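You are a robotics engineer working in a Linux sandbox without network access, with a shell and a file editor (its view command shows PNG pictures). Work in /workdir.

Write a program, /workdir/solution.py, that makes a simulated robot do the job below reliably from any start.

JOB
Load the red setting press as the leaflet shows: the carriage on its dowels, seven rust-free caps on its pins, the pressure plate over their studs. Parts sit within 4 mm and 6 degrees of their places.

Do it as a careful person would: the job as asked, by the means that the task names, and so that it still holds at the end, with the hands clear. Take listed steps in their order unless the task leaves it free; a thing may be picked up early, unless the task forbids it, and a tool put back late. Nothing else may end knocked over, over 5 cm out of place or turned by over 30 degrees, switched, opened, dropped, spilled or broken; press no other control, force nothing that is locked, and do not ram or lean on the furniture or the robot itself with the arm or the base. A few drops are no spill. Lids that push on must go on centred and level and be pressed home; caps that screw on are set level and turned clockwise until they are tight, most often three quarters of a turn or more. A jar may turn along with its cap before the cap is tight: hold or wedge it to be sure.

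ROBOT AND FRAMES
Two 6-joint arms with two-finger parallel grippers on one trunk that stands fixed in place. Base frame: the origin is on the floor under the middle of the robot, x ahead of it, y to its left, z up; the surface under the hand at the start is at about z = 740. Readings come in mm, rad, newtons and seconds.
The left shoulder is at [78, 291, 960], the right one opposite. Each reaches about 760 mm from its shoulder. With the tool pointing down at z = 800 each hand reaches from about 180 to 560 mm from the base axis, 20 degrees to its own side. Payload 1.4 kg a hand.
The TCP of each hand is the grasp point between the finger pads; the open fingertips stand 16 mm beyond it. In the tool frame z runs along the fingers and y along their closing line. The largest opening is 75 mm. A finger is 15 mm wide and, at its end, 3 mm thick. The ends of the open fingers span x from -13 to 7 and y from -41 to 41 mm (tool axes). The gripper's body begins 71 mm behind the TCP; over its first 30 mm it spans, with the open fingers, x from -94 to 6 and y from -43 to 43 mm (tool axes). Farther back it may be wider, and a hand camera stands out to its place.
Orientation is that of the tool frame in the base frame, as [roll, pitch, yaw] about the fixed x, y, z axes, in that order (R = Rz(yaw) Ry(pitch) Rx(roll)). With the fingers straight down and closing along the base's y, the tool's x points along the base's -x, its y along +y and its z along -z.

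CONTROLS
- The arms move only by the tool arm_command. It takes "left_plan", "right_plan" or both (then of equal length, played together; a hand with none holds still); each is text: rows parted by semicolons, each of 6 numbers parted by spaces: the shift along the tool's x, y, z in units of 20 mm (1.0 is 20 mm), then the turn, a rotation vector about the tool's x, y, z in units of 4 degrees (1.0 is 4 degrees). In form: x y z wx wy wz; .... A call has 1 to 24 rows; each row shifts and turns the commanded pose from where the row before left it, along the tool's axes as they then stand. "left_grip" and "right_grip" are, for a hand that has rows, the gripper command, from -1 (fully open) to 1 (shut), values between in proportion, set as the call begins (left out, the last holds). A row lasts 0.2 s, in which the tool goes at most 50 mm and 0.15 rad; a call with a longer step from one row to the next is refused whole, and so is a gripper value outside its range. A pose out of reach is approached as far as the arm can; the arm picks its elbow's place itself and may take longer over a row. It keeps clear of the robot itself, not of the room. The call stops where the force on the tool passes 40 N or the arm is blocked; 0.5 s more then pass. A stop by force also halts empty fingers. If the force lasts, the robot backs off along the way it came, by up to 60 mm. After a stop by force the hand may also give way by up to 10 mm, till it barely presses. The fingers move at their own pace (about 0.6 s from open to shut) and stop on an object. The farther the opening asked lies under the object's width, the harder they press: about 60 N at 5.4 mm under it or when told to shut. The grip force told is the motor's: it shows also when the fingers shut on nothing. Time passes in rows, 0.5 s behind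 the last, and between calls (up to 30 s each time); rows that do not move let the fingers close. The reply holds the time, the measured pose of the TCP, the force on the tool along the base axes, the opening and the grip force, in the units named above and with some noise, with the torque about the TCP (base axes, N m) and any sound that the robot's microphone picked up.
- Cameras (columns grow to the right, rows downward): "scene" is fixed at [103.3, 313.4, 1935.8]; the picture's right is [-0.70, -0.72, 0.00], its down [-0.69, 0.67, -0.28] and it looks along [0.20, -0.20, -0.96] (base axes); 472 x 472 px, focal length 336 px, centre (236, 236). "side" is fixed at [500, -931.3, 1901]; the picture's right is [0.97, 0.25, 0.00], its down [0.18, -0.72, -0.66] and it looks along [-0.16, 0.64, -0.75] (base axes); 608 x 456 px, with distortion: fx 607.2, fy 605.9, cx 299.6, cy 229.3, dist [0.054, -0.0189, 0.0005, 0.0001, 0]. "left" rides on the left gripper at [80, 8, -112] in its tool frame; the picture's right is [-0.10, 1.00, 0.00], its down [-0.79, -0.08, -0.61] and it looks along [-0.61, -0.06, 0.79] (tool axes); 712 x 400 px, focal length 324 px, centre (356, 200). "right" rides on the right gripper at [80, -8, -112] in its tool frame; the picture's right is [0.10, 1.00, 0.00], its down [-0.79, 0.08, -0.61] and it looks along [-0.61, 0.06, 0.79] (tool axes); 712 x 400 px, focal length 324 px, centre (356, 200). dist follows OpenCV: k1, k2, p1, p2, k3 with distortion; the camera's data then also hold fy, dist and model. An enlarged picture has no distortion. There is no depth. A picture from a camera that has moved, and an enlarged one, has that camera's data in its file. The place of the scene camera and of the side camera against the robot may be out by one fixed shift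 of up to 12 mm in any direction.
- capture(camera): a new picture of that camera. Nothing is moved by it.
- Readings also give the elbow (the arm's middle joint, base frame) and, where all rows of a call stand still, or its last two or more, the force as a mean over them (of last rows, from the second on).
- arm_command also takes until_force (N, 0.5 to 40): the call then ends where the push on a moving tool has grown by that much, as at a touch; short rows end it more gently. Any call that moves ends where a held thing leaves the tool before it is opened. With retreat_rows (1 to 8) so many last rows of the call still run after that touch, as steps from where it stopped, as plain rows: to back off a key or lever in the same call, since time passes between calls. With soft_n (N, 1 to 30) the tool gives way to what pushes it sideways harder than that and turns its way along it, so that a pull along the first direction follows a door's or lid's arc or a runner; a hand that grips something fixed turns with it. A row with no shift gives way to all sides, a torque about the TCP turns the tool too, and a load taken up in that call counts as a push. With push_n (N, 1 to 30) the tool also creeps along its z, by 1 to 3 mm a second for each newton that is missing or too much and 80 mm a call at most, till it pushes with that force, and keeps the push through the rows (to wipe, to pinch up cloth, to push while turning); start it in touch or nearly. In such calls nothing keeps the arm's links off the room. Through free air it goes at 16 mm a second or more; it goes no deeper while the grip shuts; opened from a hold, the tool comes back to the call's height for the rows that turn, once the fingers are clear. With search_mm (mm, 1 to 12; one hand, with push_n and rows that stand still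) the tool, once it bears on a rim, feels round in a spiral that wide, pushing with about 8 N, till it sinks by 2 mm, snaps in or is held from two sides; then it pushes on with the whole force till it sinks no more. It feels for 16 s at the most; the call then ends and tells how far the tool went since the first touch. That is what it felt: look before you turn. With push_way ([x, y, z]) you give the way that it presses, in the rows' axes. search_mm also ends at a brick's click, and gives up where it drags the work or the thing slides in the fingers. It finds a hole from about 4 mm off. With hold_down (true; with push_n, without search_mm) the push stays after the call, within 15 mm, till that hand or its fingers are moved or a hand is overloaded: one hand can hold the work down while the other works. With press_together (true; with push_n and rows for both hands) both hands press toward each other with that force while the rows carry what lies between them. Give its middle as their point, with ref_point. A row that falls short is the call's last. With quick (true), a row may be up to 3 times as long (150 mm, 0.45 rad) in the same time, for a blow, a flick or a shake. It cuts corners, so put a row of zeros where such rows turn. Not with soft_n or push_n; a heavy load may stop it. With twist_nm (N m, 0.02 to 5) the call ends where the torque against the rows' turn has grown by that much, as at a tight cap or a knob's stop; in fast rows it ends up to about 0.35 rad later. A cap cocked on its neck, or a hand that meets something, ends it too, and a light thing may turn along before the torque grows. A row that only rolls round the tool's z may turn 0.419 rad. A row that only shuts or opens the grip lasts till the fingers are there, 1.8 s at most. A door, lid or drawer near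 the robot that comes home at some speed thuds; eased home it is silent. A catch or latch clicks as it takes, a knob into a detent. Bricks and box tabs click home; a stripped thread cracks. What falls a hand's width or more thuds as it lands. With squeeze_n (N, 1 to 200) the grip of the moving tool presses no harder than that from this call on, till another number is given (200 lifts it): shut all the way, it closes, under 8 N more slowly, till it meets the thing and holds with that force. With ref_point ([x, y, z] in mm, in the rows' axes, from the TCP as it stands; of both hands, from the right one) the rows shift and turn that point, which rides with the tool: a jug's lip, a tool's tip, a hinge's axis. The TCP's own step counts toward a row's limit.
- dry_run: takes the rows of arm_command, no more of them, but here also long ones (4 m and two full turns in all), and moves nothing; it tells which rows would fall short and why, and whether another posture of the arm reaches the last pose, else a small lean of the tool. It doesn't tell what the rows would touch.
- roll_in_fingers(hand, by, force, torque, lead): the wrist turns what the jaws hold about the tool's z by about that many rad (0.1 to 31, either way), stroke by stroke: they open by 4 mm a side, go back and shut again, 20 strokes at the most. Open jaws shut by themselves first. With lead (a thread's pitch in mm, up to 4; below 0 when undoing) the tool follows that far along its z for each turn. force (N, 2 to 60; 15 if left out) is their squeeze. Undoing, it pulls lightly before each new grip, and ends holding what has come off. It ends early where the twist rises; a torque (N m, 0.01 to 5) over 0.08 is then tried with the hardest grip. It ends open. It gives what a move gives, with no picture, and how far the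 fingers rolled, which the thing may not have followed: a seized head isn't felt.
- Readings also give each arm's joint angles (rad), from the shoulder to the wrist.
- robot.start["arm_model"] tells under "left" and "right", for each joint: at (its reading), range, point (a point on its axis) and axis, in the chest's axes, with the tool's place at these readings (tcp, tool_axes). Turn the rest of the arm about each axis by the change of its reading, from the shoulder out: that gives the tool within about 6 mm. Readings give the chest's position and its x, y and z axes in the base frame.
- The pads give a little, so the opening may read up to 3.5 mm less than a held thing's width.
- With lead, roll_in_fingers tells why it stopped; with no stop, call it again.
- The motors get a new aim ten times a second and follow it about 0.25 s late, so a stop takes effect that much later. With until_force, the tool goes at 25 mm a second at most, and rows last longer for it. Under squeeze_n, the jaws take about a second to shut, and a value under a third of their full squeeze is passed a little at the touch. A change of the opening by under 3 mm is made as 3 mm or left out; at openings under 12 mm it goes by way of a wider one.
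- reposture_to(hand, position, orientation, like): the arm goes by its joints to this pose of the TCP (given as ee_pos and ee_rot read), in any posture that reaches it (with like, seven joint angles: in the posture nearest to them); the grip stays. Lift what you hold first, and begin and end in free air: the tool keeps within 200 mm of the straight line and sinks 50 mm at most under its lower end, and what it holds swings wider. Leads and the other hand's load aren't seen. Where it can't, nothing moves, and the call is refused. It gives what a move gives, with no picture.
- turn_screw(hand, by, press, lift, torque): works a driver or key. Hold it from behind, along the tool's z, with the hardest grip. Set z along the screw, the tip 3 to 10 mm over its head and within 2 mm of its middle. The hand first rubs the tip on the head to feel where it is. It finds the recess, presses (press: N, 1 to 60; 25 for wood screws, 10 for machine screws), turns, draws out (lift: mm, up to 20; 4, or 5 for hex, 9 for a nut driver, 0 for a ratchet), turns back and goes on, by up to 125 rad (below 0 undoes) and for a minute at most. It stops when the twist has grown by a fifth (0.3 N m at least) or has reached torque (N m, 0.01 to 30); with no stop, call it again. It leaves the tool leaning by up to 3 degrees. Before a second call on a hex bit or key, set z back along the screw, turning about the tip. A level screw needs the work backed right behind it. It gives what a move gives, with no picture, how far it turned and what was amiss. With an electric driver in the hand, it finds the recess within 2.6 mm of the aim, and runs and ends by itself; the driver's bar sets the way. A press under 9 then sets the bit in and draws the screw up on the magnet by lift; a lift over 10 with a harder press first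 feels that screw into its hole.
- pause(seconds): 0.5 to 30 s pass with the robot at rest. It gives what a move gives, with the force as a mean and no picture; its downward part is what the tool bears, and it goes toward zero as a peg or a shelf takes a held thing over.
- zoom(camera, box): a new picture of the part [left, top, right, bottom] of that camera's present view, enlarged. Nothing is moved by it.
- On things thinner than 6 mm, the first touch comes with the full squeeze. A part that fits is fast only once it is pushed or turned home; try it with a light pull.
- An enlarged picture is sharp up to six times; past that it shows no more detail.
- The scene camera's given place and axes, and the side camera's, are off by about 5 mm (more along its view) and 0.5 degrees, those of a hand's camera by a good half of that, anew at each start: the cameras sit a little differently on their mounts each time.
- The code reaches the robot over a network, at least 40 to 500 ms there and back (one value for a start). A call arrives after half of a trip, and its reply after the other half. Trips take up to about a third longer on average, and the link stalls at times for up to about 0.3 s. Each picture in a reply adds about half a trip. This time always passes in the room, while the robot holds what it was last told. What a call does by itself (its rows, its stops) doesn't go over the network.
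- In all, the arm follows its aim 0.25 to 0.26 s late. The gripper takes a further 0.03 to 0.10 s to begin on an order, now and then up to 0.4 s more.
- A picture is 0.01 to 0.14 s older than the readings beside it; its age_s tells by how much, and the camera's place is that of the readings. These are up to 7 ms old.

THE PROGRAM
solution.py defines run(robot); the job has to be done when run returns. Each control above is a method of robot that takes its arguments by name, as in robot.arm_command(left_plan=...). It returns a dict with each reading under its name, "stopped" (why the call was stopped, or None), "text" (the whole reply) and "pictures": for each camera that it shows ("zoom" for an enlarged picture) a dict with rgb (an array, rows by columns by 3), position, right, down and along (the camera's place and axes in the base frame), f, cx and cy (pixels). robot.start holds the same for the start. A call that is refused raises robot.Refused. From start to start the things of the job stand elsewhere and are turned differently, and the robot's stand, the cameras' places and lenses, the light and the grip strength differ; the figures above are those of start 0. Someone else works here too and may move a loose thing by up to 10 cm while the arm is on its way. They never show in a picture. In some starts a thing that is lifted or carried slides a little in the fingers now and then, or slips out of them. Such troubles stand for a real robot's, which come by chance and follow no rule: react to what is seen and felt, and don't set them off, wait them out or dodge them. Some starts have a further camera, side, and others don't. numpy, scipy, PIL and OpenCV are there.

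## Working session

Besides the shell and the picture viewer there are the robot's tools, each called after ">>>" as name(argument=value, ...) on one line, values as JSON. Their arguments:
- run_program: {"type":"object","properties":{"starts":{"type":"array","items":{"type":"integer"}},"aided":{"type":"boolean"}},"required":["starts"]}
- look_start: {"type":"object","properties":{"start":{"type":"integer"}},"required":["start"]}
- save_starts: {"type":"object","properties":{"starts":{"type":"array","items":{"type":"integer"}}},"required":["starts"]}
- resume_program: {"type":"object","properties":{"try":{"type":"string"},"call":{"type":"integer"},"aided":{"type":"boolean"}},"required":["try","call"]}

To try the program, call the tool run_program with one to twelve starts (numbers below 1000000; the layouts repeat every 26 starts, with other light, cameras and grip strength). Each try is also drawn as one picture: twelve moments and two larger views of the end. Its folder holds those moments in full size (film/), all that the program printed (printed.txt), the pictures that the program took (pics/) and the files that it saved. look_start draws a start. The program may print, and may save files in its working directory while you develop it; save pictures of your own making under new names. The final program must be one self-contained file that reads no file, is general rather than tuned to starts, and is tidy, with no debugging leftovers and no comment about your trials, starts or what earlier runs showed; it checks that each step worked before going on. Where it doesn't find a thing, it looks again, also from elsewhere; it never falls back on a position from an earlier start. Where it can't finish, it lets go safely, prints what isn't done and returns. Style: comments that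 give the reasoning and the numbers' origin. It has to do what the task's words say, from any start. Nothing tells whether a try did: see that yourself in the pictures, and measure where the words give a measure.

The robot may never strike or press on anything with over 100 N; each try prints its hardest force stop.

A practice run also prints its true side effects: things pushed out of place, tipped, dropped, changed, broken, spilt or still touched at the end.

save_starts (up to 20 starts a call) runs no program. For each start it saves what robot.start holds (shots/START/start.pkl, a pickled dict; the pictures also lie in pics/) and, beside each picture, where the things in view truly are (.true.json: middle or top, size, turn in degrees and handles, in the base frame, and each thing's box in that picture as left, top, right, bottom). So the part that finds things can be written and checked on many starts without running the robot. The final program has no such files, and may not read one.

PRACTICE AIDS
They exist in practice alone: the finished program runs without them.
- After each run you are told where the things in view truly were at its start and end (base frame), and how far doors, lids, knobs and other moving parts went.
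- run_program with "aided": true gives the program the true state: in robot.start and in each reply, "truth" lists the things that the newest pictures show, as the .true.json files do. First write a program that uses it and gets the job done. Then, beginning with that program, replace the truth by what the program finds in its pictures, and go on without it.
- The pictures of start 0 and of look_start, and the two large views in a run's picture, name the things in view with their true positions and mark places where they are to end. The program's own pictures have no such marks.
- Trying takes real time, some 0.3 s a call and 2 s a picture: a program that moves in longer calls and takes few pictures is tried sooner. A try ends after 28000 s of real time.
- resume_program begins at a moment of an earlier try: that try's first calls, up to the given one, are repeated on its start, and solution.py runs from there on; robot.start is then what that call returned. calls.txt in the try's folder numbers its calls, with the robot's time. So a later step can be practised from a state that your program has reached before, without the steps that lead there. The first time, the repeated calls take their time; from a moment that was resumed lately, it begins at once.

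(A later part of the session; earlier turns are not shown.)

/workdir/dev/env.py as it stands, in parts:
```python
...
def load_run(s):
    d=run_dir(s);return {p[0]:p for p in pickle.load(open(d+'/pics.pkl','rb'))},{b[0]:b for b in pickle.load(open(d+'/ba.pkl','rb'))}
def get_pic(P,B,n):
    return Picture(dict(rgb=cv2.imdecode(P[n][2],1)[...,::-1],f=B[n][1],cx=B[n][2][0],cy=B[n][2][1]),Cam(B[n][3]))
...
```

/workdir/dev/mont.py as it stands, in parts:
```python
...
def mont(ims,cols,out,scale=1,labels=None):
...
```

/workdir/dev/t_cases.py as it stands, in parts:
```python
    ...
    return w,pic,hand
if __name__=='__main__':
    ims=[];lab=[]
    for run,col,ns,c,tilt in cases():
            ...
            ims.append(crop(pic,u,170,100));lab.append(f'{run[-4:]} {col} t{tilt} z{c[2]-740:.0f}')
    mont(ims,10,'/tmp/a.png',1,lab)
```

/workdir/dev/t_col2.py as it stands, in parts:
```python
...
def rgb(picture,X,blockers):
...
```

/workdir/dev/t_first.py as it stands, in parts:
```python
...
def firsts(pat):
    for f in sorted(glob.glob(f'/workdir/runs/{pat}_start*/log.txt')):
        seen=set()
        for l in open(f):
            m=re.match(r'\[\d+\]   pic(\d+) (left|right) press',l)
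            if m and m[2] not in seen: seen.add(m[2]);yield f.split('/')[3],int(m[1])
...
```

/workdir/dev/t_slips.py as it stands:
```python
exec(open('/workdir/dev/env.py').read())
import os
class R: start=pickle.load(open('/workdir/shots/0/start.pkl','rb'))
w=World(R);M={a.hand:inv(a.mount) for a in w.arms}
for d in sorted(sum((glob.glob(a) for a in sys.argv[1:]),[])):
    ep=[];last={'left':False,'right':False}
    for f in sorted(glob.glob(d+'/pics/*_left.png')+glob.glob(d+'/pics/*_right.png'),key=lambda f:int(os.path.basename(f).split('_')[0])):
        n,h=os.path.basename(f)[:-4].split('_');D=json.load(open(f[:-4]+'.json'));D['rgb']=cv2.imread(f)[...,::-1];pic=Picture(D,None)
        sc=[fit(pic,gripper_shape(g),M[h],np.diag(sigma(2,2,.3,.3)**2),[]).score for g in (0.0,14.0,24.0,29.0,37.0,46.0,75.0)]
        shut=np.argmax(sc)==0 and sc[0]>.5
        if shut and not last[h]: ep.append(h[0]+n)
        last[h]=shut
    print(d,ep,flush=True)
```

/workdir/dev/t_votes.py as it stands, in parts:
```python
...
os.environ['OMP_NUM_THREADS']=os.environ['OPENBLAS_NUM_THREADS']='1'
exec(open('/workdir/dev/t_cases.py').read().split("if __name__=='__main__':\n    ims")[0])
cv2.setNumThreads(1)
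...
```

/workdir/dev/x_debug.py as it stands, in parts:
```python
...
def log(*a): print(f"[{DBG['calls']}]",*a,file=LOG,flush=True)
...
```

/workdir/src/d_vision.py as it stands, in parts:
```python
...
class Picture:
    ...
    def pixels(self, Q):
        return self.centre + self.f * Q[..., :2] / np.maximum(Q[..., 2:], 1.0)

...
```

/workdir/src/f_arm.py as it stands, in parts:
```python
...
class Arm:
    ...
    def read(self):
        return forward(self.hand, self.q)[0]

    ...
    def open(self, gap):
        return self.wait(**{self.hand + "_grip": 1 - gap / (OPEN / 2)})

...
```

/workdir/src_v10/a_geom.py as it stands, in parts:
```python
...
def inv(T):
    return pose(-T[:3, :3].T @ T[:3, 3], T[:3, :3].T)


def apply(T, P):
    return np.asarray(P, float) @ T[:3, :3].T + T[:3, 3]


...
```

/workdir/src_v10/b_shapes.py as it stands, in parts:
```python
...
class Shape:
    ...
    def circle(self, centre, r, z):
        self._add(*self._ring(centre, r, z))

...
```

>>> run_program(starts=[650,652,654,656,659,661,663,665], aided=true)

```text
start 650: the program ran to its end; ended at 1799 s after 710 calls; force stops 0; side effects: none; picture: runs/045_start650/film.png
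truly, at the start (base frame, mm): setting carriage middle [296.0, 318.0, 769.0], turned -109.0 degrees; blue datum cap middle [350.0, -358.0, 779.0], turned -175.0 degrees; olive trial cap middle [370.0, -148.0, 779.0], turned 72.0 degrees; bright trial cap middle [221.0, -303.0, 779.0], turned 175.0 degrees; olive trial cap middle [271.0, -67.0, 779.0], turned 29.0 degrees; bright trial cap middle [578.0, -237.0, 779.0], turned 65.0 degrees; olive trial cap middle [262.0, -403.0, 779.0], turned -65.0 degrees; bright trial cap middle [247.0, -148.0, 779.0], turned -43.0 degrees; pressure plate middle [501.0, 421.0, 758.0], turned 63.0 degrees; corroded trial cap middle [358.0, -213.0, 785.0], turned -90.0 degrees; trial tray middle [390.0, -245.0, 755.0], turned -90.0 degrees
truly, at the end (base frame, mm): setting carriage middle [405.0, 30.0, 803.0], turned -90.0 degrees; blue datum cap middle [404.0, 29.0, 826.0], turned -46.0 degrees; olive trial cap middle [404.0, -21.0, 826.0], turned -2.0 degrees; bright trial cap middle [362.0, 6.0, 826.0], turned -56.0 degrees; olive trial cap middle [360.0, 55.0, 826.0], turned 160.0 degrees; bright trial cap middle [447.0, 5.0, 826.0], turned 95.0 degrees; olive trial cap middle [447.0, 54.0, 826.0], turned 93.0 degrees; bright trial cap middle [404.0, 80.0, 826.0], turned 36.0 degrees; pressure plate middle [252.0, 90.0, 771.0], turned 35.0 degrees
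plate
Stopped: the plate is out of reach. Not in place: the pressure plate.
MB 452 real 1964 cpu 821

start 652: the program ran to its end; ended at 1076 s after 505 calls; force stops 0; side effects: none; picture: runs/045_start652/film.png
truly, at the start (base frame, mm): setting carriage middle [304.0, 259.0, 769.0], turned -157.0 degrees; blue datum cap middle [501.0, -191.0, 779.0], turned -64.0 degrees; olive trial cap middle [261.0, -117.0, 779.0], turned -140.0 degrees; bright trial cap middle [605.0, -293.0, 779.0], turned -49.0 degrees; olive trial cap middle [216.0, -215.0, 779.0], turned -179.0 degrees; bright trial cap middle [252.0, -454.0, 779.0], turned 112.0 degrees; olive trial cap middle [457.0, -416.0, 779.0], turned 162.0 degrees; bright trial cap middle [348.0, -192.0, 779.0], turned -25.0 degrees; pressure plate middle [540.0, 307.0, 758.0], turned 125.0 degrees; corroded trial cap middle [358.0, -263.0, 785.0], turned -90.0 degrees; trial tray middle [390.0, -295.0, 755.0], turned -90.0 degrees; laundry crate middle [400.0, -745.0, 775.0], turned -90.0 degrees
truly, at the end (base frame, mm): setting carriage middle [405.0, -21.0, 803.0], turned -90.0 degrees; blue datum cap middle [404.0, -21.0, 826.0], turned -163.0 degrees; olive trial cap middle [361.0, 5.0, 826.0], turned -12.0 degrees; bright trial cap middle [449.0, -45.0, 826.0], turned -8.0 degrees; olive trial cap middle [405.0, -69.0, 826.0], turned -128.0 degrees; bright trial cap middle [417.0, 87.0, 809.0], turned -24.0 degrees; olive trial cap middle [448.0, 3.0, 826.0], turned -117.0 degrees; bright trial cap middle [406.0, 28.0, 826.0], turned -93.0 degrees; pressure plate middle [540.0, 307.0, 758.0], turned 125.0 degrees
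cap
Stopped: test over, drops left 0. Not in place: the bright cap of pin 2, the bright cap of pin 4, the pressure plate.
MB 399 real 1261 cpu 363

start 654: the program ran to its end; ended at 678 s after 308 calls; force stops 0; side effects: none; picture: runs/045_start654/film.png
truly, at the start (base frame, mm): setting carriage middle [383.0, 650.0, 769.0], turned 109.0 degrees; blue datum cap middle [410.0, -29.0, 785.0], turned -132.0 degrees; olive trial cap middle [289.0, 129.0, 779.0], turned -91.0 degrees; bright trial cap middle [294.0, 185.0, 779.0], turned 2.0 degrees; olive trial cap middle [659.0, 64.0, 779.0], turned -117.0 degrees; bright trial cap middle [314.0, -125.0, 779.0], turned 177.0 degrees; olive trial cap middle [631.0, -55.0, 779.0], turned 33.0 degrees; bright trial cap middle [427.0, -158.0, 779.0], turned -114.0 degrees; pressure plate middle [571.0, 607.0, 758.0], turned -90.0 degrees; laundry crate middle [450.0, -445.0, 775.0], turned -90.0 degrees; trial tray middle [440.0, 5.0, 755.0], turned -90.0 degrees; corroded trial cap middle [408.0, 36.0, 785.0], turned -90.0 degrees
truly, at the end (base frame, mm): setting carriage middle [456.0, 280.0, 803.0], turned -90.0 degrees; blue datum cap middle [456.0, 281.0, 826.0], turned -96.0 degrees; olive trial cap middle [448.0, 164.0, 780.0], turned 85.0 degrees; bright trial cap middle [294.0, 185.0, 779.0], turned 2.0 degrees; olive trial cap middle [455.0, 231.0, 826.0], turned 168.0 degrees; bright trial cap middle [314.0, -125.0, 779.0], turned 177.0 degrees; olive trial cap middle [498.0, 305.0, 826.0], turned 103.0 degrees; bright trial cap middle [427.0, -158.0, 779.0], turned -114.0 degrees; pressure plate middle [571.0, 607.0, 758.0], turned -90.0 degrees; corroded trial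 cap middle [408.0, 36.0, 785.0], turned -90.0 degrees; trial tray middle [440.0, 5.0, 755.0], turned -90.0 degrees; calculator middle [820.0, -30.0, 750.0], turned -78.0 degrees; two-way radio middle [840.0, -170.0, 832.0], turned -105.0 degrees
cap
^^^^^^
  File "solution.py", line 1699, in find
    views = self.viewpoints(arm, places[left & (apart < 90)])
  File "solution.py", line 2173, in _v
    if DBG['calls']>DBG.get('c0',1e9)+70 and sys._getframe(1).f_code.co_name=='find': raise RuntimeError('enough')
                                                                                      ^^^^^^^^^^^^^^^^^^^^^^^^^^^^
RuntimeError: enough

MB 423 real 876 cpu 227

start 656: the program ran to its end; ended at 862 s after 406 calls; force stops 0; side effects: none; picture: runs/045_start656/film.png
truly, at the start (base frame, mm): setting carriage middle [473.0, 319.0, 769.0], turned 105.0 degrees; blue datum cap middle [397.0, -90.0, 779.0], turned 19.0 degrees; olive trial cap middle [381.0, -442.0, 779.0], turned -172.0 degrees; bright trial cap middle [778.0, -354.0, 779.0], turned -46.0 degrees; olive trial cap middle [462.0, -443.0, 779.0], turned 159.0 degrees; bright trial cap middle [384.0, 23.0, 779.0], turned 92.0 degrees; olive trial cap middle [536.0, -414.0, 779.0], turned 97.0 degrees; bright trial cap middle [753.0, -229.0, 779.0], turned -31.0 degrees; pressure plate middle [719.0, 239.0, 758.0], turned -99.0 degrees; corroded trial cap middle [508.0, -263.0, 785.0], turned -90.0 degrees; trial tray middle [540.0, -295.0, 755.0], turned -90.0 degrees
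truly, at the end (base frame, mm): setting carriage middle [555.0, -21.0, 803.0], turned -90.0 degrees; blue datum cap middle [555.0, -22.0, 826.0], turned -41.0 degrees; olive trial cap middle [555.0, -72.0, 826.0], turned -104.0 degrees; bright trial cap middle [778.0, -354.0, 779.0], turned -46.0 degrees; olive trial cap middle [599.0, 3.0, 826.0], turned -91.0 degrees; bright trial cap middle [384.0, 23.0, 779.0], turned 92.0 degrees; olive trial cap middle [683.0, -41.0, 782.0], turned 161.0 degrees; bright trial cap middle [753.0, -229.0, 779.0], turned -31.0 degrees; pressure plate middle [719.0, 239.0, 758.0], turned -99.0 degrees; corroded trial cap middle [508.0, -263.0, 785.0], turned -90.0 degrees; trial tray middle [540.0, -295.0, 755.0], turned -90.0 degrees
cap
^^^^^^
  File "solution.py", line 1699, in find
    views = self.viewpoints(arm, places[left & (apart < 90)])
  File "solution.py", line 2173, in _v
    if DBG['calls']>DBG.get('c0',1e9)+70 and sys._getframe(1).f_code.co_name=='find': raise RuntimeError('enough')
                                                                                      ^^^^^^^^^^^^^^^^^^^^^^^^^^^^
RuntimeError: enough

MB 375 real 908 cpu 219

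start 659: the program ran to its end; ended at 1846 s after 889 calls; force stops 62, the hardest at 40 N; side effects: none; picture: runs/045_start659/film.png
truly, at the start (base frame, mm): setting carriage middle [325.0, 250.0, 769.0], turned -20.0 degrees; blue datum cap middle [416.0, -196.0, 779.0], turned -113.0 degrees; olive trial cap middle [295.0, 118.0, 779.0], turned -133.0 degrees; bright trial cap middle [385.0, -421.0, 779.0], turned -132.0 degrees; olive trial cap middle [653.0, -282.0, 779.0], turned -14.0 degrees; bright trial cap middle [678.0, -361.0, 779.0], turned 96.0 degrees; olive trial cap middle [294.0, -160.0, 779.0], turned -179.0 degrees; bright trial cap middle [547.0, -195.0, 779.0], turned 118.0 degrees; pressure plate middle [536.0, 228.0, 758.0], turned -47.0 degrees; corroded trial cap middle [409.0, -263.0, 785.0], turned -90.0 degrees; trial tray middle [440.0, -295.0, 755.0], turned -90.0 degrees; laundry crate middle [450.0, -745.0, 775.0], turned -90.0 degrees
truly, at the end (base frame, mm): setting carriage middle [455.0, -20.0, 803.0], turned -90.0 degrees; blue datum cap middle [454.0, -21.0, 826.0], turned 166.0 degrees; olive trial cap middle [497.0, 4.0, 826.0], turned -176.0 degrees; bright trial cap middle [499.0, -46.0, 826.0], turned -147.0 degrees; olive trial cap middle [412.0, 4.0, 826.0], turned 134.0 degrees; bright trial cap middle [456.0, 29.0, 826.0], turned 115.0 degrees; olive trial cap middle [455.0, -70.0, 826.0], turned -150.0 degrees; bright trial cap middle [412.0, -45.0, 826.0], turned 31.0 degrees; pressure plate middle [456.0, 8.0, 883.0], turned -90.0 degrees
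plate
Stopped: the plate is not where it was. Not in place: the pressure plate.
MB 403 real 1885 cpu 712

start 661: the program ran to its end; ended at 1161 s after 565 calls; force stops 0; side effects: none; picture: runs/045_start661/film.png
truly, at the start (base frame, mm): setting carriage middle [382.0, 331.0, 769.0], turned -96.0 degrees; blue datum cap middle [468.0, -210.0, 779.0], turned -134.0 degrees; olive trial cap middle [656.0, -301.0, 779.0], turned 141.0 degrees; bright trial cap middle [375.0, -436.0, 779.0], turned 113.0 degrees; olive trial cap middle [266.0, -205.0, 779.0], turned 14.0 degrees; bright trial cap middle [259.0, -53.0, 779.0], turned 99.0 degrees; olive trial cap middle [260.0, -140.0, 779.0], turned -154.0 degrees; bright trial cap middle [604.0, -202.0, 779.0], turned -96.0 degrees; pressure plate middle [568.0, 326.0, 758.0], turned 91.0 degrees; corroded trial cap middle [403.0, -267.0, 785.0], turned -90.0 degrees; trial tray middle [434.0, -298.0, 755.0], turned -90.0 degrees; laundry crate middle [450.0, -745.0, 775.0], turned -90.0 degrees
truly, at the end (base frame, mm): setting carriage middle [456.0, -20.0, 803.0], turned -90.0 degrees; blue datum cap middle [454.0, -20.0, 826.0], turned 155.0 degrees; olive trial cap middle [412.0, 4.0, 826.0], turned 150.0 degrees; bright trial cap middle [498.0, -45.0, 826.0], turned -127.0 degrees; olive trial cap middle [455.0, -70.0, 826.0], turned 43.0 degrees; bright trial cap middle [456.0, 30.0, 826.0], turned 159.0 degrees; olive trial cap middle [498.0, 6.0, 826.0], turned -115.0 degrees; bright trial cap middle [411.0, -45.0, 826.0], turned -177.0 degrees; pressure plate middle [324.0, 10.0, 778.0], turned 33.0 degrees; setting press leaflet middle [777.0, 402.0, 873.0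], turned -98.0 degrees
plate
^^^^^^
  File "solution.py", line 1699, in find
    views = self.viewpoints(arm, places[left & (apart < 90)])
  File "solution.py", line 2173, in _v
    if DBG['calls']>DBG.get('c0',1e9)+70 and sys._getframe(1).f_code.co_name=='find': raise RuntimeError('enough')
                                                                                      ^^^^^^^^^^^^^^^^^^^^^^^^^^^^
RuntimeError: enough

MB 429 real 1196 cpu 327

start 663: the program ran to its end; ended at 823 s after 347 calls; force stops 0; side effects: sp cap5 on the floor; picture: runs/045_start663/film.png
truly, at the start (base frame, mm): setting carriage middle [373.0, 337.0, 769.0], turned -93.0 degrees; blue datum cap middle [679.0, -230.0, 779.0], turned -2.0 degrees; olive trial cap middle [271.0, -262.0, 779.0], turned -114.0 degrees; bright trial cap middle [481.0, -418.0, 779.0], turned -89.0 degrees; olive trial cap middle [635.0, -422.0, 779.0], turned 130.0 degrees; bright trial cap middle [452.0, -192.0, 779.0], turned -84.0 degrees; olive trial cap middle [292.0, -185.0, 779.0], turned -5.0 degrees; bright trial cap middle [331.0, -25.0, 779.0], turned 134.0 degrees; pressure plate middle [560.0, 284.0, 758.0], turned 123.0 degrees; corroded trial cap middle [409.0, -263.0, 785.0], turned -90.0 degrees; trial tray middle [440.0, -295.0, 755.0], turned -90.0 degrees; laundry crate middle [450.0, -745.0, 775.0], turned -90.0 degrees
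truly, at the end (base frame, mm): setting carriage middle [456.0, -20.0, 803.0], turned -90.0 degrees; blue datum cap middle [456.0, -19.0, 826.0], turned -3.0 degrees; olive trial cap middle [454.0, -69.0, 826.0], turned -55.0 degrees; bright trial cap middle [481.0, -418.0, 779.0], turned -89.0 degrees; olive trial cap middle [498.0, 3.0, 826.0], turned 179.0 degrees; bright trial cap middle [452.0, -192.0, 779.0], turned -84.0 degrees; olive trial cap middle [281.0, -556.0, 18.0], turned 18.0 degrees; bright trial cap middle [331.0, -25.0, 779.0], turned 134.0 degrees; pressure plate middle [560.0, 284.0, 758.0], turned 123.0 degrees; setting press leaflet middle [788.0, 392.0, 873.0], turned -87.0 degrees
cap
^^^^^^
  File "solution.py", line 1699, in find
    views = self.viewpoints(arm, places[left & (apart < 90)])
  File "solution.py", line 2173, in _v
    if DBG['calls']>DBG.get('c0',1e9)+70 and sys._getframe(1).f_code.co_name=='find': raise RuntimeError('enough')
                                                                                      ^^^^^^^^^^^^^^^^^^^^^^^^^^^^
RuntimeError: enough

MB 425 real 793 cpu 183

start 665: the program ran to its end; ended at 1501 s after 688 calls; force stops 0; side effects: none; picture: runs/045_start665/film.png
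truly, at the start (base frame, mm): setting carriage middle [346.0, 330.0, 769.0], turned -56.0 degrees; blue datum cap middle [297.0, -133.0, 779.0], turned 19.0 degrees; olive trial cap middle [270.0, -300.0, 779.0], turned -152.0 degrees; bright trial cap middle [688.0, -249.0, 779.0], turned 173.0 degrees; olive trial cap middle [296.0, 59.0, 779.0], turned 105.0 degrees; bright trial cap middle [277.0, -43.0, 779.0], turned -169.0 degrees; olive trial cap middle [652.0, -322.0, 779.0], turned -167.0 degrees; bright trial cap middle [529.0, -357.0, 779.0], turned 153.0 degrees; pressure plate middle [554.0, 332.0, 758.0], turned 159.0 degrees; corroded trial cap middle [408.0, -213.0, 785.0], turned -90.0 degrees; trial tray middle [440.0, -245.0, 755.0], turned -90.0 degrees; laundry crate middle [450.0, -695.0, 775.0], turned -90.0 degrees
truly, at the end (base frame, mm): setting carriage middle [455.0, 30.0, 803.0], turned -90.0 degrees; blue datum cap middle [454.0, 31.0, 826.0], turned 58.0 degrees; olive trial cap middle [412.0, 53.0, 826.0], turned -23.0 degrees; bright trial cap middle [411.0, 4.0, 826.0], turned 170.0 degrees; olive trial cap middle [497.0, 55.0, 826.0], turned -175.0 degrees; bright trial cap middle [497.0, 5.0, 826.0], turned -114.0 degrees; olive trial cap middle [454.0, -20.0, 826.0], turned -151.0 degrees; bright trial cap middle [455.0, 79.0, 826.0], turned -177.0 degrees; pressure plate middle [406.0, 116.0, 827.0], turned 159.0 degrees
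plate
Stopped: there is no hold for the plate. Not in place: the pressure plate.
MB 443 real 1847 cpu 731
```

```bash
cd /workdir; for s in 650 659 661 665; do echo == $s; sed -n '/FORCED/,$p' runs/045_start$s/log.txt | grep "FORCED\|found\|TROUBLE\|RESULT\|inspected\|plan\|CAUGHT\|DRAW" | grep -v "slipped out\|test over" | cut -c1-140 | awk '{k=$0; sub(/^\[[0-9]+\] */,"",k); gsub(/[0-9.-]+/,"",k); if(c[k]++<5) print}' | head -26; done
```

```text
== 650
[433] FORCED DROP [-26.2 -24.4  19.6] [(array([-31., -16., 143.]), 0)]
[437]   found plate26 0.92 [-28.6 -24.6 126. ] yaw -0.8 lean 0.2
[437] plan plate26 [-28.6 -24.6 126. ] yaw -0.8 lean 0.2 cost 0.4 right  tilt 25 head 48 direct
[445] inspected plate26 True [-28.4 -24.9 125.8] yaw -0.7 lean 0.2 TRUE pressu [377.0, 5.0, 883.0] y29.0 t0
[445] plan plate26 [-28.4 -24.9 125.8] yaw -0.7 lean 0.2 cost 0.4 right  tilt 25 head 48 direct
[468] FORCED DROP [-128.5   69.2    5.6] [(array([-158.,   66.,   31.]), 11)]
[472]   found plate27 0.90 [-21.3  51.7 110.6] yaw 18.5 lean 31.5
[472] plan plate27 [-21.3  51.7 110.6] yaw 18.5 lean 31.5 cost 2.7 left  tilt 8 head 45 direct
[480] inspected plate27 False [-21.3  51.8 110.6] yaw 18.5 lean 31.5 TRUE bright [404.0, 80.0, 826.0] y36.0 t0
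[480] TROUBLE the plate is not where it was
[482]   found plate28 0.84 [ 27.5 -45.7 107.8] yaw 36.3 lean 33.5
[482] plan plate28 [ 27.5 -45.7 107.8] yaw 36.3 lean 33.5 cost 3.2 right  tilt 14 head -55 direct
[488] inspected plate28 False [ 27.5 -45.7 107.8] yaw 36.3 lean 33.5 TRUE olive  [404.0, -21.0, 826.0] y-2.0 t0
[488] TROUBLE the plate is not where it was
[490]   found plate29 0.80 [ 57.3  52.5 102.1] yaw 18.3 lean 32.7
[490] plan plate29 [ 57.3  52.5 102.1] yaw 18.3 lean 32.7 cost 2.6 left  tilt 20 head 64 direct
[496] inspected plate29 False [ 57.3  52.5 102.1] yaw 18.3 lean 32.7 TRUE olive  [447.0, 54.0, 826.0] y93.0 t0
[496] TROUBLE the plate is not where it was
[536]   found plate30 0.88 [118.9 170.3  13. ] yaw 13.9 lean 51.2
[536] plan plate30 [118.9 170.3  13. ] yaw 13.9 lean 51.2 cost inf
[539] inspected plate30 True [121.8 162.8   5.7] yaw 11.8 lean 53.3 TRUE olive  [447.0, 54.0, 826.0] y93.0 t0
[539] plan plate30 [121.8 162.8   5.7] yaw 11.8 lean 53.3 cost inf
[539] TROUBLE there is no hold for the plate
[577]   found plate31 0.86 [ 26.7 172.6  15.3] yaw 20.7 lean 51.4
[577] plan plate31 [ 26.7 172.6  15.3] yaw 20.7 lean 51.4 cost inf
[584] inspected plate31 False [ 26.7 172.6  15.3] yaw 20.7 lean 51.4 TRUE bright [404.0, 80.0, 826.0] y36.0 t0
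== 659
[567] FORCED DROP [ 1.6 29.9  1.9] [(array([  5.,  35., 143.]), 0)]
[571]   found plate26 0.88 [ 50.6 -97.1  85.5] yaw 45.7 lean 35.4
[571] plan plate26 [ 50.6 -97.1  85.5] yaw 45.7 lean 35.4 cost 8.4 right  tilt 5 head 98 direct
[578] inspected plate26 False [ 50.6 -97.1  85.5] yaw 45.7 lean 35.4 TRUE olive  [455.0, -70.0, 826.0] y-150.0 t0
[578] TROUBLE the plate is not where it was
[629]   found plate27 0.91 [ 171.1 -162.4   -1.6] yaw 47.7 lean 29.5
[629] plan plate27 [ 171.1 -162.4   -1.6] yaw 47.7 lean 29.5 cost inf
[631] inspected plate27 False [ 171.1 -162.3   -1.6] yaw 47.7 lean 29.5 TRUE trial  [440.0, -295.0, 755.0] y-90.0 t0
[631] TROUBLE the plate is not where it was
[681]   found plate28 0.85 [ 175.  -194.2   16.2] yaw 47.7 lean 29.1
[681] plan plate28 [ 175.  -194.2   16.2] yaw 47.7 lean 29.1 cost 10.8 right  tilt 56 head 81 direct
[683] inspected plate28 False [ 175.  -194.2   16.1] yaw 47.7 lean 29.1 TRUE trial  [440.0, -295.0, 755.0] y-90.0 t0
[683] TROUBLE the plate is not where it was
[734]   found plate29 0.85 [ 177.7 -196.1   16.6] yaw 19.2 lean 28.5
[734] plan plate29 [ 177.7 -196.1   16.6] yaw 19.2 lean 28.5 cost 11.4 right  tilt 48 head 72 direct
[736] inspected plate29 False [ 177.6 -196.2   16.7] yaw 19.2 lean 28.5 TRUE trial  [440.0, -295.0, 755.0] y-90.0 t0
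[736] TROUBLE the plate is not where it was
[738]   found plate30 0.82 [ 267.5 -214.8   71.2] yaw 22.8 lean 20.1
[738] plan plate30 [ 267.5 -214.8   71.2] yaw 22.8 lean 20.1 cost 4.3 right  tilt 50 head 9 direct
[740] inspected plate30 True [ 270.9 -214.    69.8] yaw 22.0 lean 20.0 TRUE calcul [825.0, -334.0, 750.0] y-78.0 t0
[740] plan plate30 [ 270.9 -214.    69.8] yaw 22.0 lean 20.0 cost 4.5 right  tilt 55 head 9 direct
[746] TROUBLE the plate is not where it was
[749]   found plate31 0.89 [ 302.6 -209.    73.8] yaw 43.9 lean 24.0
[749] plan plate31 [ 302.6 -209.    73.8] yaw 43.9 lean 24.0 cost 8.2 right  tilt 63 head 18 direct
[751] inspected plate31 True [ 305.7 -208.2   69. ] yaw 45.6 lean 24.0 TRUE calcul [825.0, -334.0, 750.0] y-78.0 t0
[751] plan plate31 [ 305.7 -208.2   69. ] yaw 45.6 lean 24.0 cost 8.5 right  tilt 63 head 20 direct
== 661
[421] FORCED DROP [-13.5 -42.3  11.2] [(array([-19., -39., 143.]), 0)]
[447]   found plate24 0.96 [-16.6 -38.6 132. ] yaw -3.2 lean 0.2
[447] plan plate24 [-16.6 -38.6 132. ] yaw -3.2 lean 0.2 cost 0.4 right  tilt 30 head 16 direct
[451] inspected plate24 True [-14.3 -40.9 125.6] yaw -3.3 lean 0.2 TRUE pressu [441.0, -61.0, 883.0] y27.0 t0
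[451] plan plate24 [-14.3 -40.9 125.6] yaw -3.3 lean 0.2 cost 0.4 right  tilt 30 head 16 direct
[468] FORCED DROP [-126.6   30.2   28.2] [(array([-136.,   31.,   38.]), 18)]
[473]   found plate25 0.86 [-5.6 89.4 42.6] yaw 18.0 lean 29.4
[473] plan plate25 [-5.6 89.4 42.6] yaw 18.0 lean 29.4 cost 6.4 left  tilt 14 head -90 direct
[479] inspected plate25 False [-5.6 89.4 42.6] yaw 18.0 lean 29.4 TRUE bright [456.0, 30.0, 826.0] y159.0 t0
[479] TROUBLE the plate is not where it was
[481]   found plate26 0.92 [ 55.6 207.7  86.6] yaw 25.0 lean 32.7
[481] plan plate26 [ 55.6 207.7  86.6] yaw 25.0 lean 32.7 cost 2.5 left  tilt 31 head -36 direct
[484] inspected plate26 False [ 55.5 207.7  86.5] yaw 25.0 lean 32.7 TRUE bright [456.0, 30.0, 826.0] y159.0 t0
[484] TROUBLE the plate is not where it was
[487]   found plate27 0.84 [183.2 218.3   8.5] yaw 48.5 lean 41.6
[487] plan plate27 [183.2 218.3   8.5] yaw 48.5 lean 41.6 cost 12.8 left  tilt 39 head -2 direct
[493] inspected plate27 False [183.3 218.3   8.5] yaw 48.5 lean 41.6 TRUE olive  [498.0, 6.0, 826.0] y-115.0 t0
[493] TROUBLE the plate is not where it was
== 665
[339] FORCED DROP [-10.    2.7   8.4] [(array([ -9.,   3., 143.]), 0)]
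[347] inspected plate15 False [ -0.6  -1.1 110.8] yaw -59.8 lean 0.0 TRUE pressu [446.0, 32.0, 883.0] y90.0 t0
[349]   found plate24 0.81 [ 46.5 -97.7  91.9] yaw 31.4 lean 43.3
[349] plan plate24 [ 46.5 -97.7  91.9] yaw 31.4 lean 43.3 cost 11.7 left  tilt 37 head -83 direct
[352] inspected plate24 True [  49.6 -109.5   84.9] yaw 40.0 lean 43.2 TRUE olive  [454.0, -20.0, 826.0] y-151.0 t0
[352] plan plate24 [  49.6 -109.5   84.9] yaw 40.0 lean 43.2 cost inf
[352] TROUBLE there is no hold for the plate
[374]   found plate25 0.96 [-10.4   3.4 131.1] yaw 0.3 lean 0.2
[374] plan plate25 [-10.4   3.4 131.1] yaw 0.3 lean 0.2 cost 0.5 left  tilt 30 head -50 direct
[378] inspected plate25 True [ -8.7   2.2 125.6] yaw 0.3 lean 0.2 TRUE pressu [446.0, 32.0, 883.0] y90.0 t0
[378] plan plate25 [ -8.7   2.2 125.6] yaw 0.3 lean 0.2 cost 0.5 left  tilt 30 head -10 direct
[396] FORCED DROP [ 4.2 -9.9  5.9] [(array([  5.,  -7., 143.]), 0)]
[400] inspected plate25 True [  4.4  -7.5 125.8] yaw 0.3 lean 0.1 TRUE pressu [460.0, 22.0, 883.0] y90.0 t0
[400] plan plate25 [  4.4  -7.5 125.8] yaw 0.3 lean 0.1 cost 0.5 left  tilt 30 head -50 direct
[402] inspected plate25 True [  4.4  -7.9 125.6] yaw 0.2 lean 0.0 TRUE pressu [460.0, 22.0, 883.0] y90.0 t0
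[402] plan plate25 [  4.4  -7.9 125.6] yaw 0.2 lean 0.0 cost 0.5 left  tilt 30 head -50 direct
[418] FORCED DROP [-35.7  61.4  15.8] [(array([-48.,  87.,  87.]), 53)]
[422]   found plate26 0.87 [-35.3 -80.5  43.5] yaw 18.1 lean 26.1
[422] plan plate26 [-35.3 -80.5  43.5] yaw 18.1 lean 26.1 cost 5.4 left  tilt 39 head -53 direct
[424] inspected plate26 False [-35.3 -80.5  43.5] yaw 18.1 lean 26.1 TRUE olive  [454.0, -20.0, 826.0] y-151.0 t0
[424] TROUBLE the plate is not where it was
[463]   found plate27 0.90 [ -24.4 -167.4   12.2] yaw 11.2 lean 57.0
[463] plan plate27 [ -24.4 -167.4   12.2] yaw 11.2 lean 57.0 cost inf
[466] inspected plate27 True [ -31.8 -154.4   -7.5] yaw 11.4 lean 57.6 TRUE corrod [408.0, -213.0, 785.0] y-90.0 t0
[466] plan plate27 [ -31.8 -154.4   -7.5] yaw 11.4 lean 57.6 cost inf
[466] DRAW plate27
```

```bash
cd /workdir; for s in 652 654 656 663; do echo == $s; sed -n '/FORCED/,$p' runs/045_start$s/log.txt | grep "FORCED\|found\|TROUBLE\|RESULT\|inspected.*False\|SIDE\|cost inf\|CAUGHT\|DRAW" | grep -v "slipped out\|test over" | cut -c1-140 | head -22; done; python3 dev/t_slips.py 'runs/0[34][690]_*' | tail -40 | cut -c1-170
```

```text
== 652
[152] FORCED DROP [ 7.9 62.4  9. ] [(array([ 37., 101.,  40.]), 90)]
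[155]   found olive24 0.78 [ 71.4 107.7  41.1] yaw 175.3 lean 87.3
[155] plan olive24 [ 71.4 107.7  41.1] yaw 175.3 lean 87.3 cost 29.3 left SIDE5 tilt 33 head -5 relay [ 33. 240.] lean 0
[260]   found brigh25 0.76 [ -57.4 -173.4   -0. ] yaw -0.9 lean 0.0
[260] plan olive24 [ 73.4 108.   40.7] yaw -68.6 lean 92.0 cost 28.5 left SIDE5 tilt 44 head -3 relay [ 33. 240.] lean 0
[264] plan olive24 [ 74.1 107.7  40.2] yaw -94.2 lean 90.0 cost 25.5 left SIDE5 tilt 48 head -3 relay [ 33. 240.] lean 0
[310] FORCED DROP [-60.9 -34.5  10. ] [(array([-138.,  -38.,   18.]), 90)]
[314]   found olive26 0.76 [-122.2  -67.1   18.2] yaw 118.0 lean 90.0
[314] plan olive26 [-122.2  -67.1   18.2] yaw 118.0 lean 90.0 cost 34.3 left SIDE0 tilt 36 head -63 relay [-147.  495.] lean 0
[316] plan olive26 [-122.2  -66.9   18.1] yaw 115.7 lean 90.0 cost 33.9 left SIDE0 tilt 36 head -62 relay [-147.  495.] lean 0
[446] FORCED DROP [-22.4   4.7   0.8] [(array([15., 98., 69.]), 18)]
[455] inspected brigh23 False [ 0.3 48.3 48.6] yaw -10.0 lean 0.0 TRUE olive  [361.0, 5.0, 826.0] y-12.0 t0
[457]   found brigh27 0.88 [12.1 95.8 33.9] yaw 89.0 lean 15.3
== 654
[108] FORCED DROP [-59.6 -48.1  17.8] [(array([ -10., -119.,   40.]), 90)]
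[205]   found olive24 0.68 [  30.2 -120.2   36.7] yaw 173.5 lean 77.8
[205] plan olive24 [  30.2 -120.2   36.7] yaw 173.5 lean 77.8 cost 31.0 left SIDE5 tilt 32 head 5 relay [-177.  150.] lean 0
[211] TROUBLE from close by the cap has another colour
[230] plan olive24 [  34.2 -121.2   35.3] yaw -43.9 lean 91.3 cost inf
[234] plan olive24 [  32.2 -120.7   39.4] yaw 96.9 lean 89.7 cost inf
[234] TROUBLE there is no hold for the cap
== 656
[196] FORCED DROP [-11.5  26.5  10.5] [(array([131., -14.,  42.]), 99)]
[200]   found olive24 0.66 [110.6 -48.   39.4] yaw -118.6 lean 96.9
[200] plan olive24 [110.6 -48.   39.4] yaw -118.6 lean 96.9 cost inf
[239] plan olive24 [103.1 -48.7  47.2] yaw -128.8 lean 98.5 cost inf
[275] CAUGHT
[277] TROUBLE the cap cannot be set down there as it is held
[284] plan olive24 [103.8 -45.1  44.9] yaw -54.9 lean 90.2 cost inf
[329] plan olive24 [102.9 -45.6  45.1] yaw 139.5 lean 90.3 cost inf
[332] plan olive24 [105.2 -47.5  45.2] yaw -161.6 lean 97.7 cost inf
[332] TROUBLE there is no hold for the cap
== 663
[166] FORCED DROP [-97.3 -70.2  18.7] [(array([-171., -531., -722.]), 90)]
Still running in the background as job /tmp/bash_jobs.1000/f92d465254a6 (pid 11149).
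```

```bash
cd /workdir; cat /tmp/bash_jobs.1000/f92d465254a6/stdout | tail -42 | cut -c1-170; cat /tmp/bash_jobs.1000/f92d465254a6/rc; kill -- -$(cat /tmp/bash_jobs.1000/f92d465254a6/pid) 2>/dev/null; cat dev/t_slips.py; sed -n '/^\[751\]/,$p' runs/045_start659/log.txt | cut -c1-170 | head -30
```

```text
== 652
[152] FORCED DROP [ 7.9 62.4  9. ] [(array([ 37., 101.,  40.]), 90)]
[155]   found olive24 0.78 [ 71.4 107.7  41.1] yaw 175.3 lean 87.3
[155] plan olive24 [ 71.4 107.7  41.1] yaw 175.3 lean 87.3 cost 29.3 left SIDE5 tilt 33 head -5 relay [ 33. 240.] lean 0
[260]   found brigh25 0.76 [ -57.4 -173.4   -0. ] yaw -0.9 lean 0.0
[260] plan olive24 [ 73.4 108.   40.7] yaw -68.6 lean 92.0 cost 28.5 left SIDE5 tilt 44 head -3 relay [ 33. 240.] lean 0
[264] plan olive24 [ 74.1 107.7  40.2] yaw -94.2 lean 90.0 cost 25.5 left SIDE5 tilt 48 head -3 relay [ 33. 240.] lean 0
[310] FORCED DROP [-60.9 -34.5  10. ] [(array([-138.,  -38.,   18.]), 90)]
[314]   found olive26 0.76 [-122.2  -67.1   18.2] yaw 118.0 lean 90.0
[314] plan olive26 [-122.2  -67.1   18.2] yaw 118.0 lean 90.0 cost 34.3 left SIDE0 tilt 36 head -63 relay [-147.  495.] lean 0
[316] plan olive26 [-122.2  -66.9   18.1] yaw 115.7 lean 90.0 cost 33.9 left SIDE0 tilt 36 head -62 relay [-147.  495.] lean 0
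[446] FORCED DROP [-22.4   4.7   0.8] [(array([15., 98., 69.]), 18)]
[455] inspected brigh23 False [ 0.3 48.3 48.6] yaw -10.0 lean 0.0 TRUE olive  [361.0, 5.0, 826.0] y-12.0 t0
[457]   found brigh27 0.88 [12.1 95.8 33.9] yaw 89.0 lean 15.3
== 654
[108] FORCED DROP [-59.6 -48.1  17.8] [(array([ -10., -119.,   40.]), 90)]
[205]   found olive24 0.68 [  30.2 -120.2   36.7] yaw 173.5 lean 77.8
[205] plan olive24 [  30.2 -120.2   36.7] yaw 173.5 lean 77.8 cost 31.0 left SIDE5 tilt 32 head 5 relay [-177.  150.] lean 0
[211] TROUBLE from close by the cap has another colour
[230] plan olive24 [  34.2 -121.2   35.3] yaw -43.9 lean 91.3 cost inf
[234] plan olive24 [  32.2 -120.7   39.4] yaw 96.9 lean 89.7 cost inf
[234] TROUBLE there is no hold for the cap
== 656
[196] FORCED DROP [-11.5  26.5  10.5] [(array([131., -14.,  42.]), 99)]
[200]   found olive24 0.66 [110.6 -48.   39.4] yaw -118.6 lean 96.9
[200] plan olive24 [110.6 -48.   39.4] yaw -118.6 lean 96.9 cost inf
[239] plan olive24 [103.1 -48.7  47.2] yaw -128.8 lean 98.5 cost inf
[275] CAUGHT
[277] TROUBLE the cap cannot be set down there as it is held
[284] plan olive24 [103.8 -45.1  44.9] yaw -54.9 lean 90.2 cost inf
[329] plan olive24 [102.9 -45.6  45.1] yaw 139.5 lean 90.3 cost inf
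[332] plan olive24 [105.2 -47.5  45.2] yaw -161.6 lean 97.7 cost inf
[332] TROUBLE there is no hold for the cap
== 663
[166] FORCED DROP [-97.3 -70.2  18.7] [(array([-171., -531., -722.]), 90)]
exec(open('/workdir/dev/env.py').read())
import os
class R: start=pickle.load(open('/workdir/shots/0/start.pkl','rb'))
w=World(R);M={a.hand:inv(a.mount) for a in w.arms}
for d in sorted(sum((glob.glob(a) for a in sys.argv[1:]),[])):
    ep=[];last={'left':False,'right':False}
    for f in sorted(glob.glob(d+'/pics/*_left.png')+glob.glob(d+'/pics/*_right.png'),key=lambda f:int(os.path.basename(f).split('_')[0])):
        n,h=os.path.basename(f)[:-4].split('_');D=json.load(open(f[:-4]+'.json'));D['rgb']=cv2.imread(f)[...,::-1];pic=Picture(D,None)
        sc=[fit(pic,gripper_shape(g),M[h],np.diag(sigma(2,2,.3,.3)**2),[]).score for g in (0.0,14.0,24.0,29.0,37.0,46.0,75.0)]
        shut=np.argmax(sc)==0 and sc[0]>.5
        if shut and not last[h]: ep.append(h[0]+n)
        last[h]=shut
    print(d,ep,flush=True)
[751]   pic287 right plate31:0.68/1.0/12 | no: pre:0.99/0.1/0 
[751] inspected plate31 True [ 305.7 -208.2   69. ] yaw 45.6 lean 24.0 TRUE calcul [825.0, -334.0, 750.0] y-78.0 t0
[751] plan plate31 [ 305.7 -208.2   69. ] yaw 45.6 lean 24.0 cost 8.5 right  tilt 63 head 20 direct
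[751] take plate31
[752]     right rows 5 {'right_grip': -0.17333333333333334} F [-1.2  0.5  1.5] gap 44.1 
[754]   pic288 right  | no: pre:0.99/0.1/2 pla:0.30/0.7/14 MISSED plate31
[754] TROUBLE the plate is not where it was
[757]   pic289 right press12:0.99/0.3/3 | no:  
[757]   found plate32 0.88 [ 306.1 -217.2   54.9] yaw 22.5 lean 18.9
[757] plan plate32 [ 306.1 -217.2   54.9] yaw 22.5 lean 18.9 cost 11.6 right  tilt 61 head 9 direct
[760]   pic290 right plate32:0.82/1.0/14 | no: pre:0.98/0.1/1 
[760] inspected plate32 True [ 310.1 -213.    53.4] yaw 25.5 lean 19.6 TRUE calcul [825.0, -334.0, 750.0] y-78.0 t0
[760] plan plate32 [ 310.1 -213.    53.4] yaw 25.5 lean 19.6 cost 11.9 right  tilt 61 head 12 direct
[760] take plate32
[761]     right rows 5 {'right_grip': -0.17333333333333334} F [ 0.5  0.5 -0.4] gap 44.1 
[763]   pic291 right  | no: pre:0.99/0.1/2 pla:0.44/0.6/10 MISSED plate32
[763] TROUBLE the plate is not where it was
[765]   pic292 right press12:0.91/0.5/1 brigh21:0.62/0.4/2 | no:  
[765]   found plate33 0.84 [ 326.9 -178.8   91.4] yaw 46.3 lean 32.3
[765] plan plate33 [ 326.9 -178.8   91.4] yaw 46.3 lean 32.3 cost inf
[767]   pic293 right  | no: pre:0.99/0.1/0 pla:0.24/0.8/17 MISSED plate33
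[767] inspected plate33 False [ 326.9 -178.8   91.4] yaw 46.3 lean 32.3 TRUE calcul [825.0, -334.0, 750.0] y-78.0 t0
[767] TROUBLE the plate is not where it was
[770]   pic294 right press12:0.93/0.3/1 olive16:0.76/0.2/5 | no:  
[770]   found plate34 0.88 [ 313.9 -194.5   88.4] yaw 55.3 lean 29.7
[770] plan plate34 [ 313.9 -194.5   88.4] yaw 55.3 lean 29.7 cost inf
[772]   pic295 right  | no: pre:0.98/0.1/2 pla:0.24/0.9/9 MISSED plate34
[772] inspected plate34 False [ 313.9 -194.5   88.4] yaw 55.3 lean 29.7 TRUE calcul [825.0, -334.0, 750.0] y-78.0 t0
[772] TROUBLE the plate is not where it was
[775]   pic296 right press12:0.93/0.4/2 | no:  cat: /tmp/bash_jobs.1000/f92d465254a6/rc: No such file or directory
```

```bash
cd /workdir; grep -n "force\|stopped" runs/045_start659/log.txt | cut -c1-190 | head -8; sed -n '/^\[775\]/,$p' runs/045_start659/log.txt | grep -v "force\|go left\|LEAD" | cut -c1-150 | head -24
cat > /tmp/t.py <<'EOF'
exec(open('/workdir/dev/t_cases.py').read().split("if __name__=='__main__':\n    ims")[0])
import re
ims=[];lab=[]
for s in (650,659,661,665):
    P,B=load_run(f'045_start{s}');n=0;k=0;on=False
    for l in open(f'/workdir/runs/045_start{s}/log.txt'):
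        m=re.search(r'pic(\d+) (left|right)',l)
        on|='FORCED' in l
        if m: n=int(m[1]);c=int(l[1:l.index(']')])
        m=re.search(r'\[(\d+)\]   found plate\d+ ([\d.]+) \[(.*)\] yaw (\S+) lean (\S+)',l)
        if on and m and int(m[1])==c and k<4 and float(m[5])>5:
            k+=1;pic=get_pic(P,B,n);T=[T for kk,T in B[n+1][6] if kk=='plate'] or [None]
            p=apply([T for kk,T in B[n][6] if kk=='press'][0],np.array(m[3].split(),float));u=pic.pixels(apply(inv(B[n][3]),p[None]))
            im=pic.rgb.copy();cv2.circle(im,tuple(u[0].astype(int).tolist()),8,(0,255,0),2);ims.append(im);lab.append(f'{s} {n} {m[2]}')
mont(ims[:12],3,'/tmp/a.png',.66,lab)
EOF
timeout 100 python3 /tmp/t.py
```

```text
120:[212]     right rows 22 {} F [0. 0. 0.] gap 0.0 stopped in row 7 (right hand): the held thing left the tool; the commanded pose is now the measured one
121:[212] TROUBLE the arm was stopped on its way (stopped in row 7 (right hand): the held thing left the tool; the commanded pose is now the measured one)
145:[280] TROUBLE the hand was stopped (it presses on something)
148:[282]     right rows 4 {} F [ 5.4 -0.3 -2.9] gap 35.1 stopped in row 4 (right hand): the force on the tool passed its limit at 40 N (the readings are from after the stop); the commanded 
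150:[282] TROUBLE the hand was stopped (stopped in row 4 (right hand): the force on the tool passed its limit at 40 N (the readings are from after the stop); the commanded pose is now the me
153:[283] TROUBLE the hand was stopped (it presses on something)
154:[284]     right rows 3 {} F [ 3.5  0.5 -0.8] gap 35.1 stopped in row 2 (right hand): the force on the tool passed its limit at 40 N (the readings are from after the stop); the commanded 
156:[284] TROUBLE the hand was stopped (stopped in row 2 (right hand): the force on the tool passed its limit at 40 N (the readings are from after the stop); the commanded pose is now the me
[775]   pic296 right press12:0.93/0.4/2 | no:  
[775]   found plate35 0.88 [ 340.6 -192.2   37.1] yaw 1.7 lean 17.3
[775] plan plate35 [ 340.6 -192.2   37.1] yaw 1.7 lean 17.3 cost 11.1 right  tilt 68 head 10 direct
[777]   pic297 right  | no: pre:0.98/0.1/2 pla:0.51/1.0/8 
[781]   pic298 right press12:0.99/0.2/1 | no: pla:0.31/1.0/29 MISSED plate35
[781] inspected plate35 False [ 340.6 -192.2   37.1] yaw 1.7 lean 17.3 TRUE calcul [825.0, -334.0, 750.0] y-78.0 t0
[781] TROUBLE the plate is not where it was
[784]   pic299 right press12:0.87/0.3/1 | no:  
[784]   found plate36 0.83 [ 337.3 -190.2   70.1] yaw 34.8 lean 28.0
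[784] plan plate36 [ 337.3 -190.2   70.1] yaw 34.8 lean 28.0 cost inf
[787]   pic300 right  | no: pre:0.98/0.1/1 pla:0.35/1.0/17 MISSED plate36
[787] inspected plate36 False [ 337.3 -190.2   70.1] yaw 34.8 lean 28.0 TRUE calcul [825.0, -334.0, 750.0] y-78.0 t0
[787] TROUBLE the plate is not where it was
[790]   pic301 right  | no: pre:0.97/0.1/1 
[790]   found plate37 0.87 [ 347.9 -193.9   67.8] yaw 12.7 lean 28.8
[790] plan plate37 [ 347.9 -193.9   67.8] yaw 12.7 lean 28.8 cost inf
[793]   pic302 right  | no: pre:0.99/0.1/0 pla:0.36/1.0/20 MISSED plate37
[793] inspected plate37 False [ 347.9 -193.9   67.8] yaw 12.7 lean 28.8 TRUE calcul [825.0, -334.0, 750.0] y-78.0 t0
[793] TROUBLE the plate is not where it was
[796]   pic303 right press12:0.99/0.2/3 | no:  
[796]   found plate38 0.85 [ 327.1 -223.1   54. ] yaw 1.4 lean 20.6
[796] plan plate38 [ 327.1 -223.1   54. ] yaw 1.4 lean 20.6 cost 13.7 right  tilt 64 head -0 direct
[799]   pic304 right plate38:0.66/1.0/6 | no: pre:0.99/0.1/1 
[799] inspected plate38 True [ 327.2 -222.7   54.1] yaw 1.7 lean 20.2 TRUE calcul [825.0, -334.0, 750.0] y-78.0 t0
```

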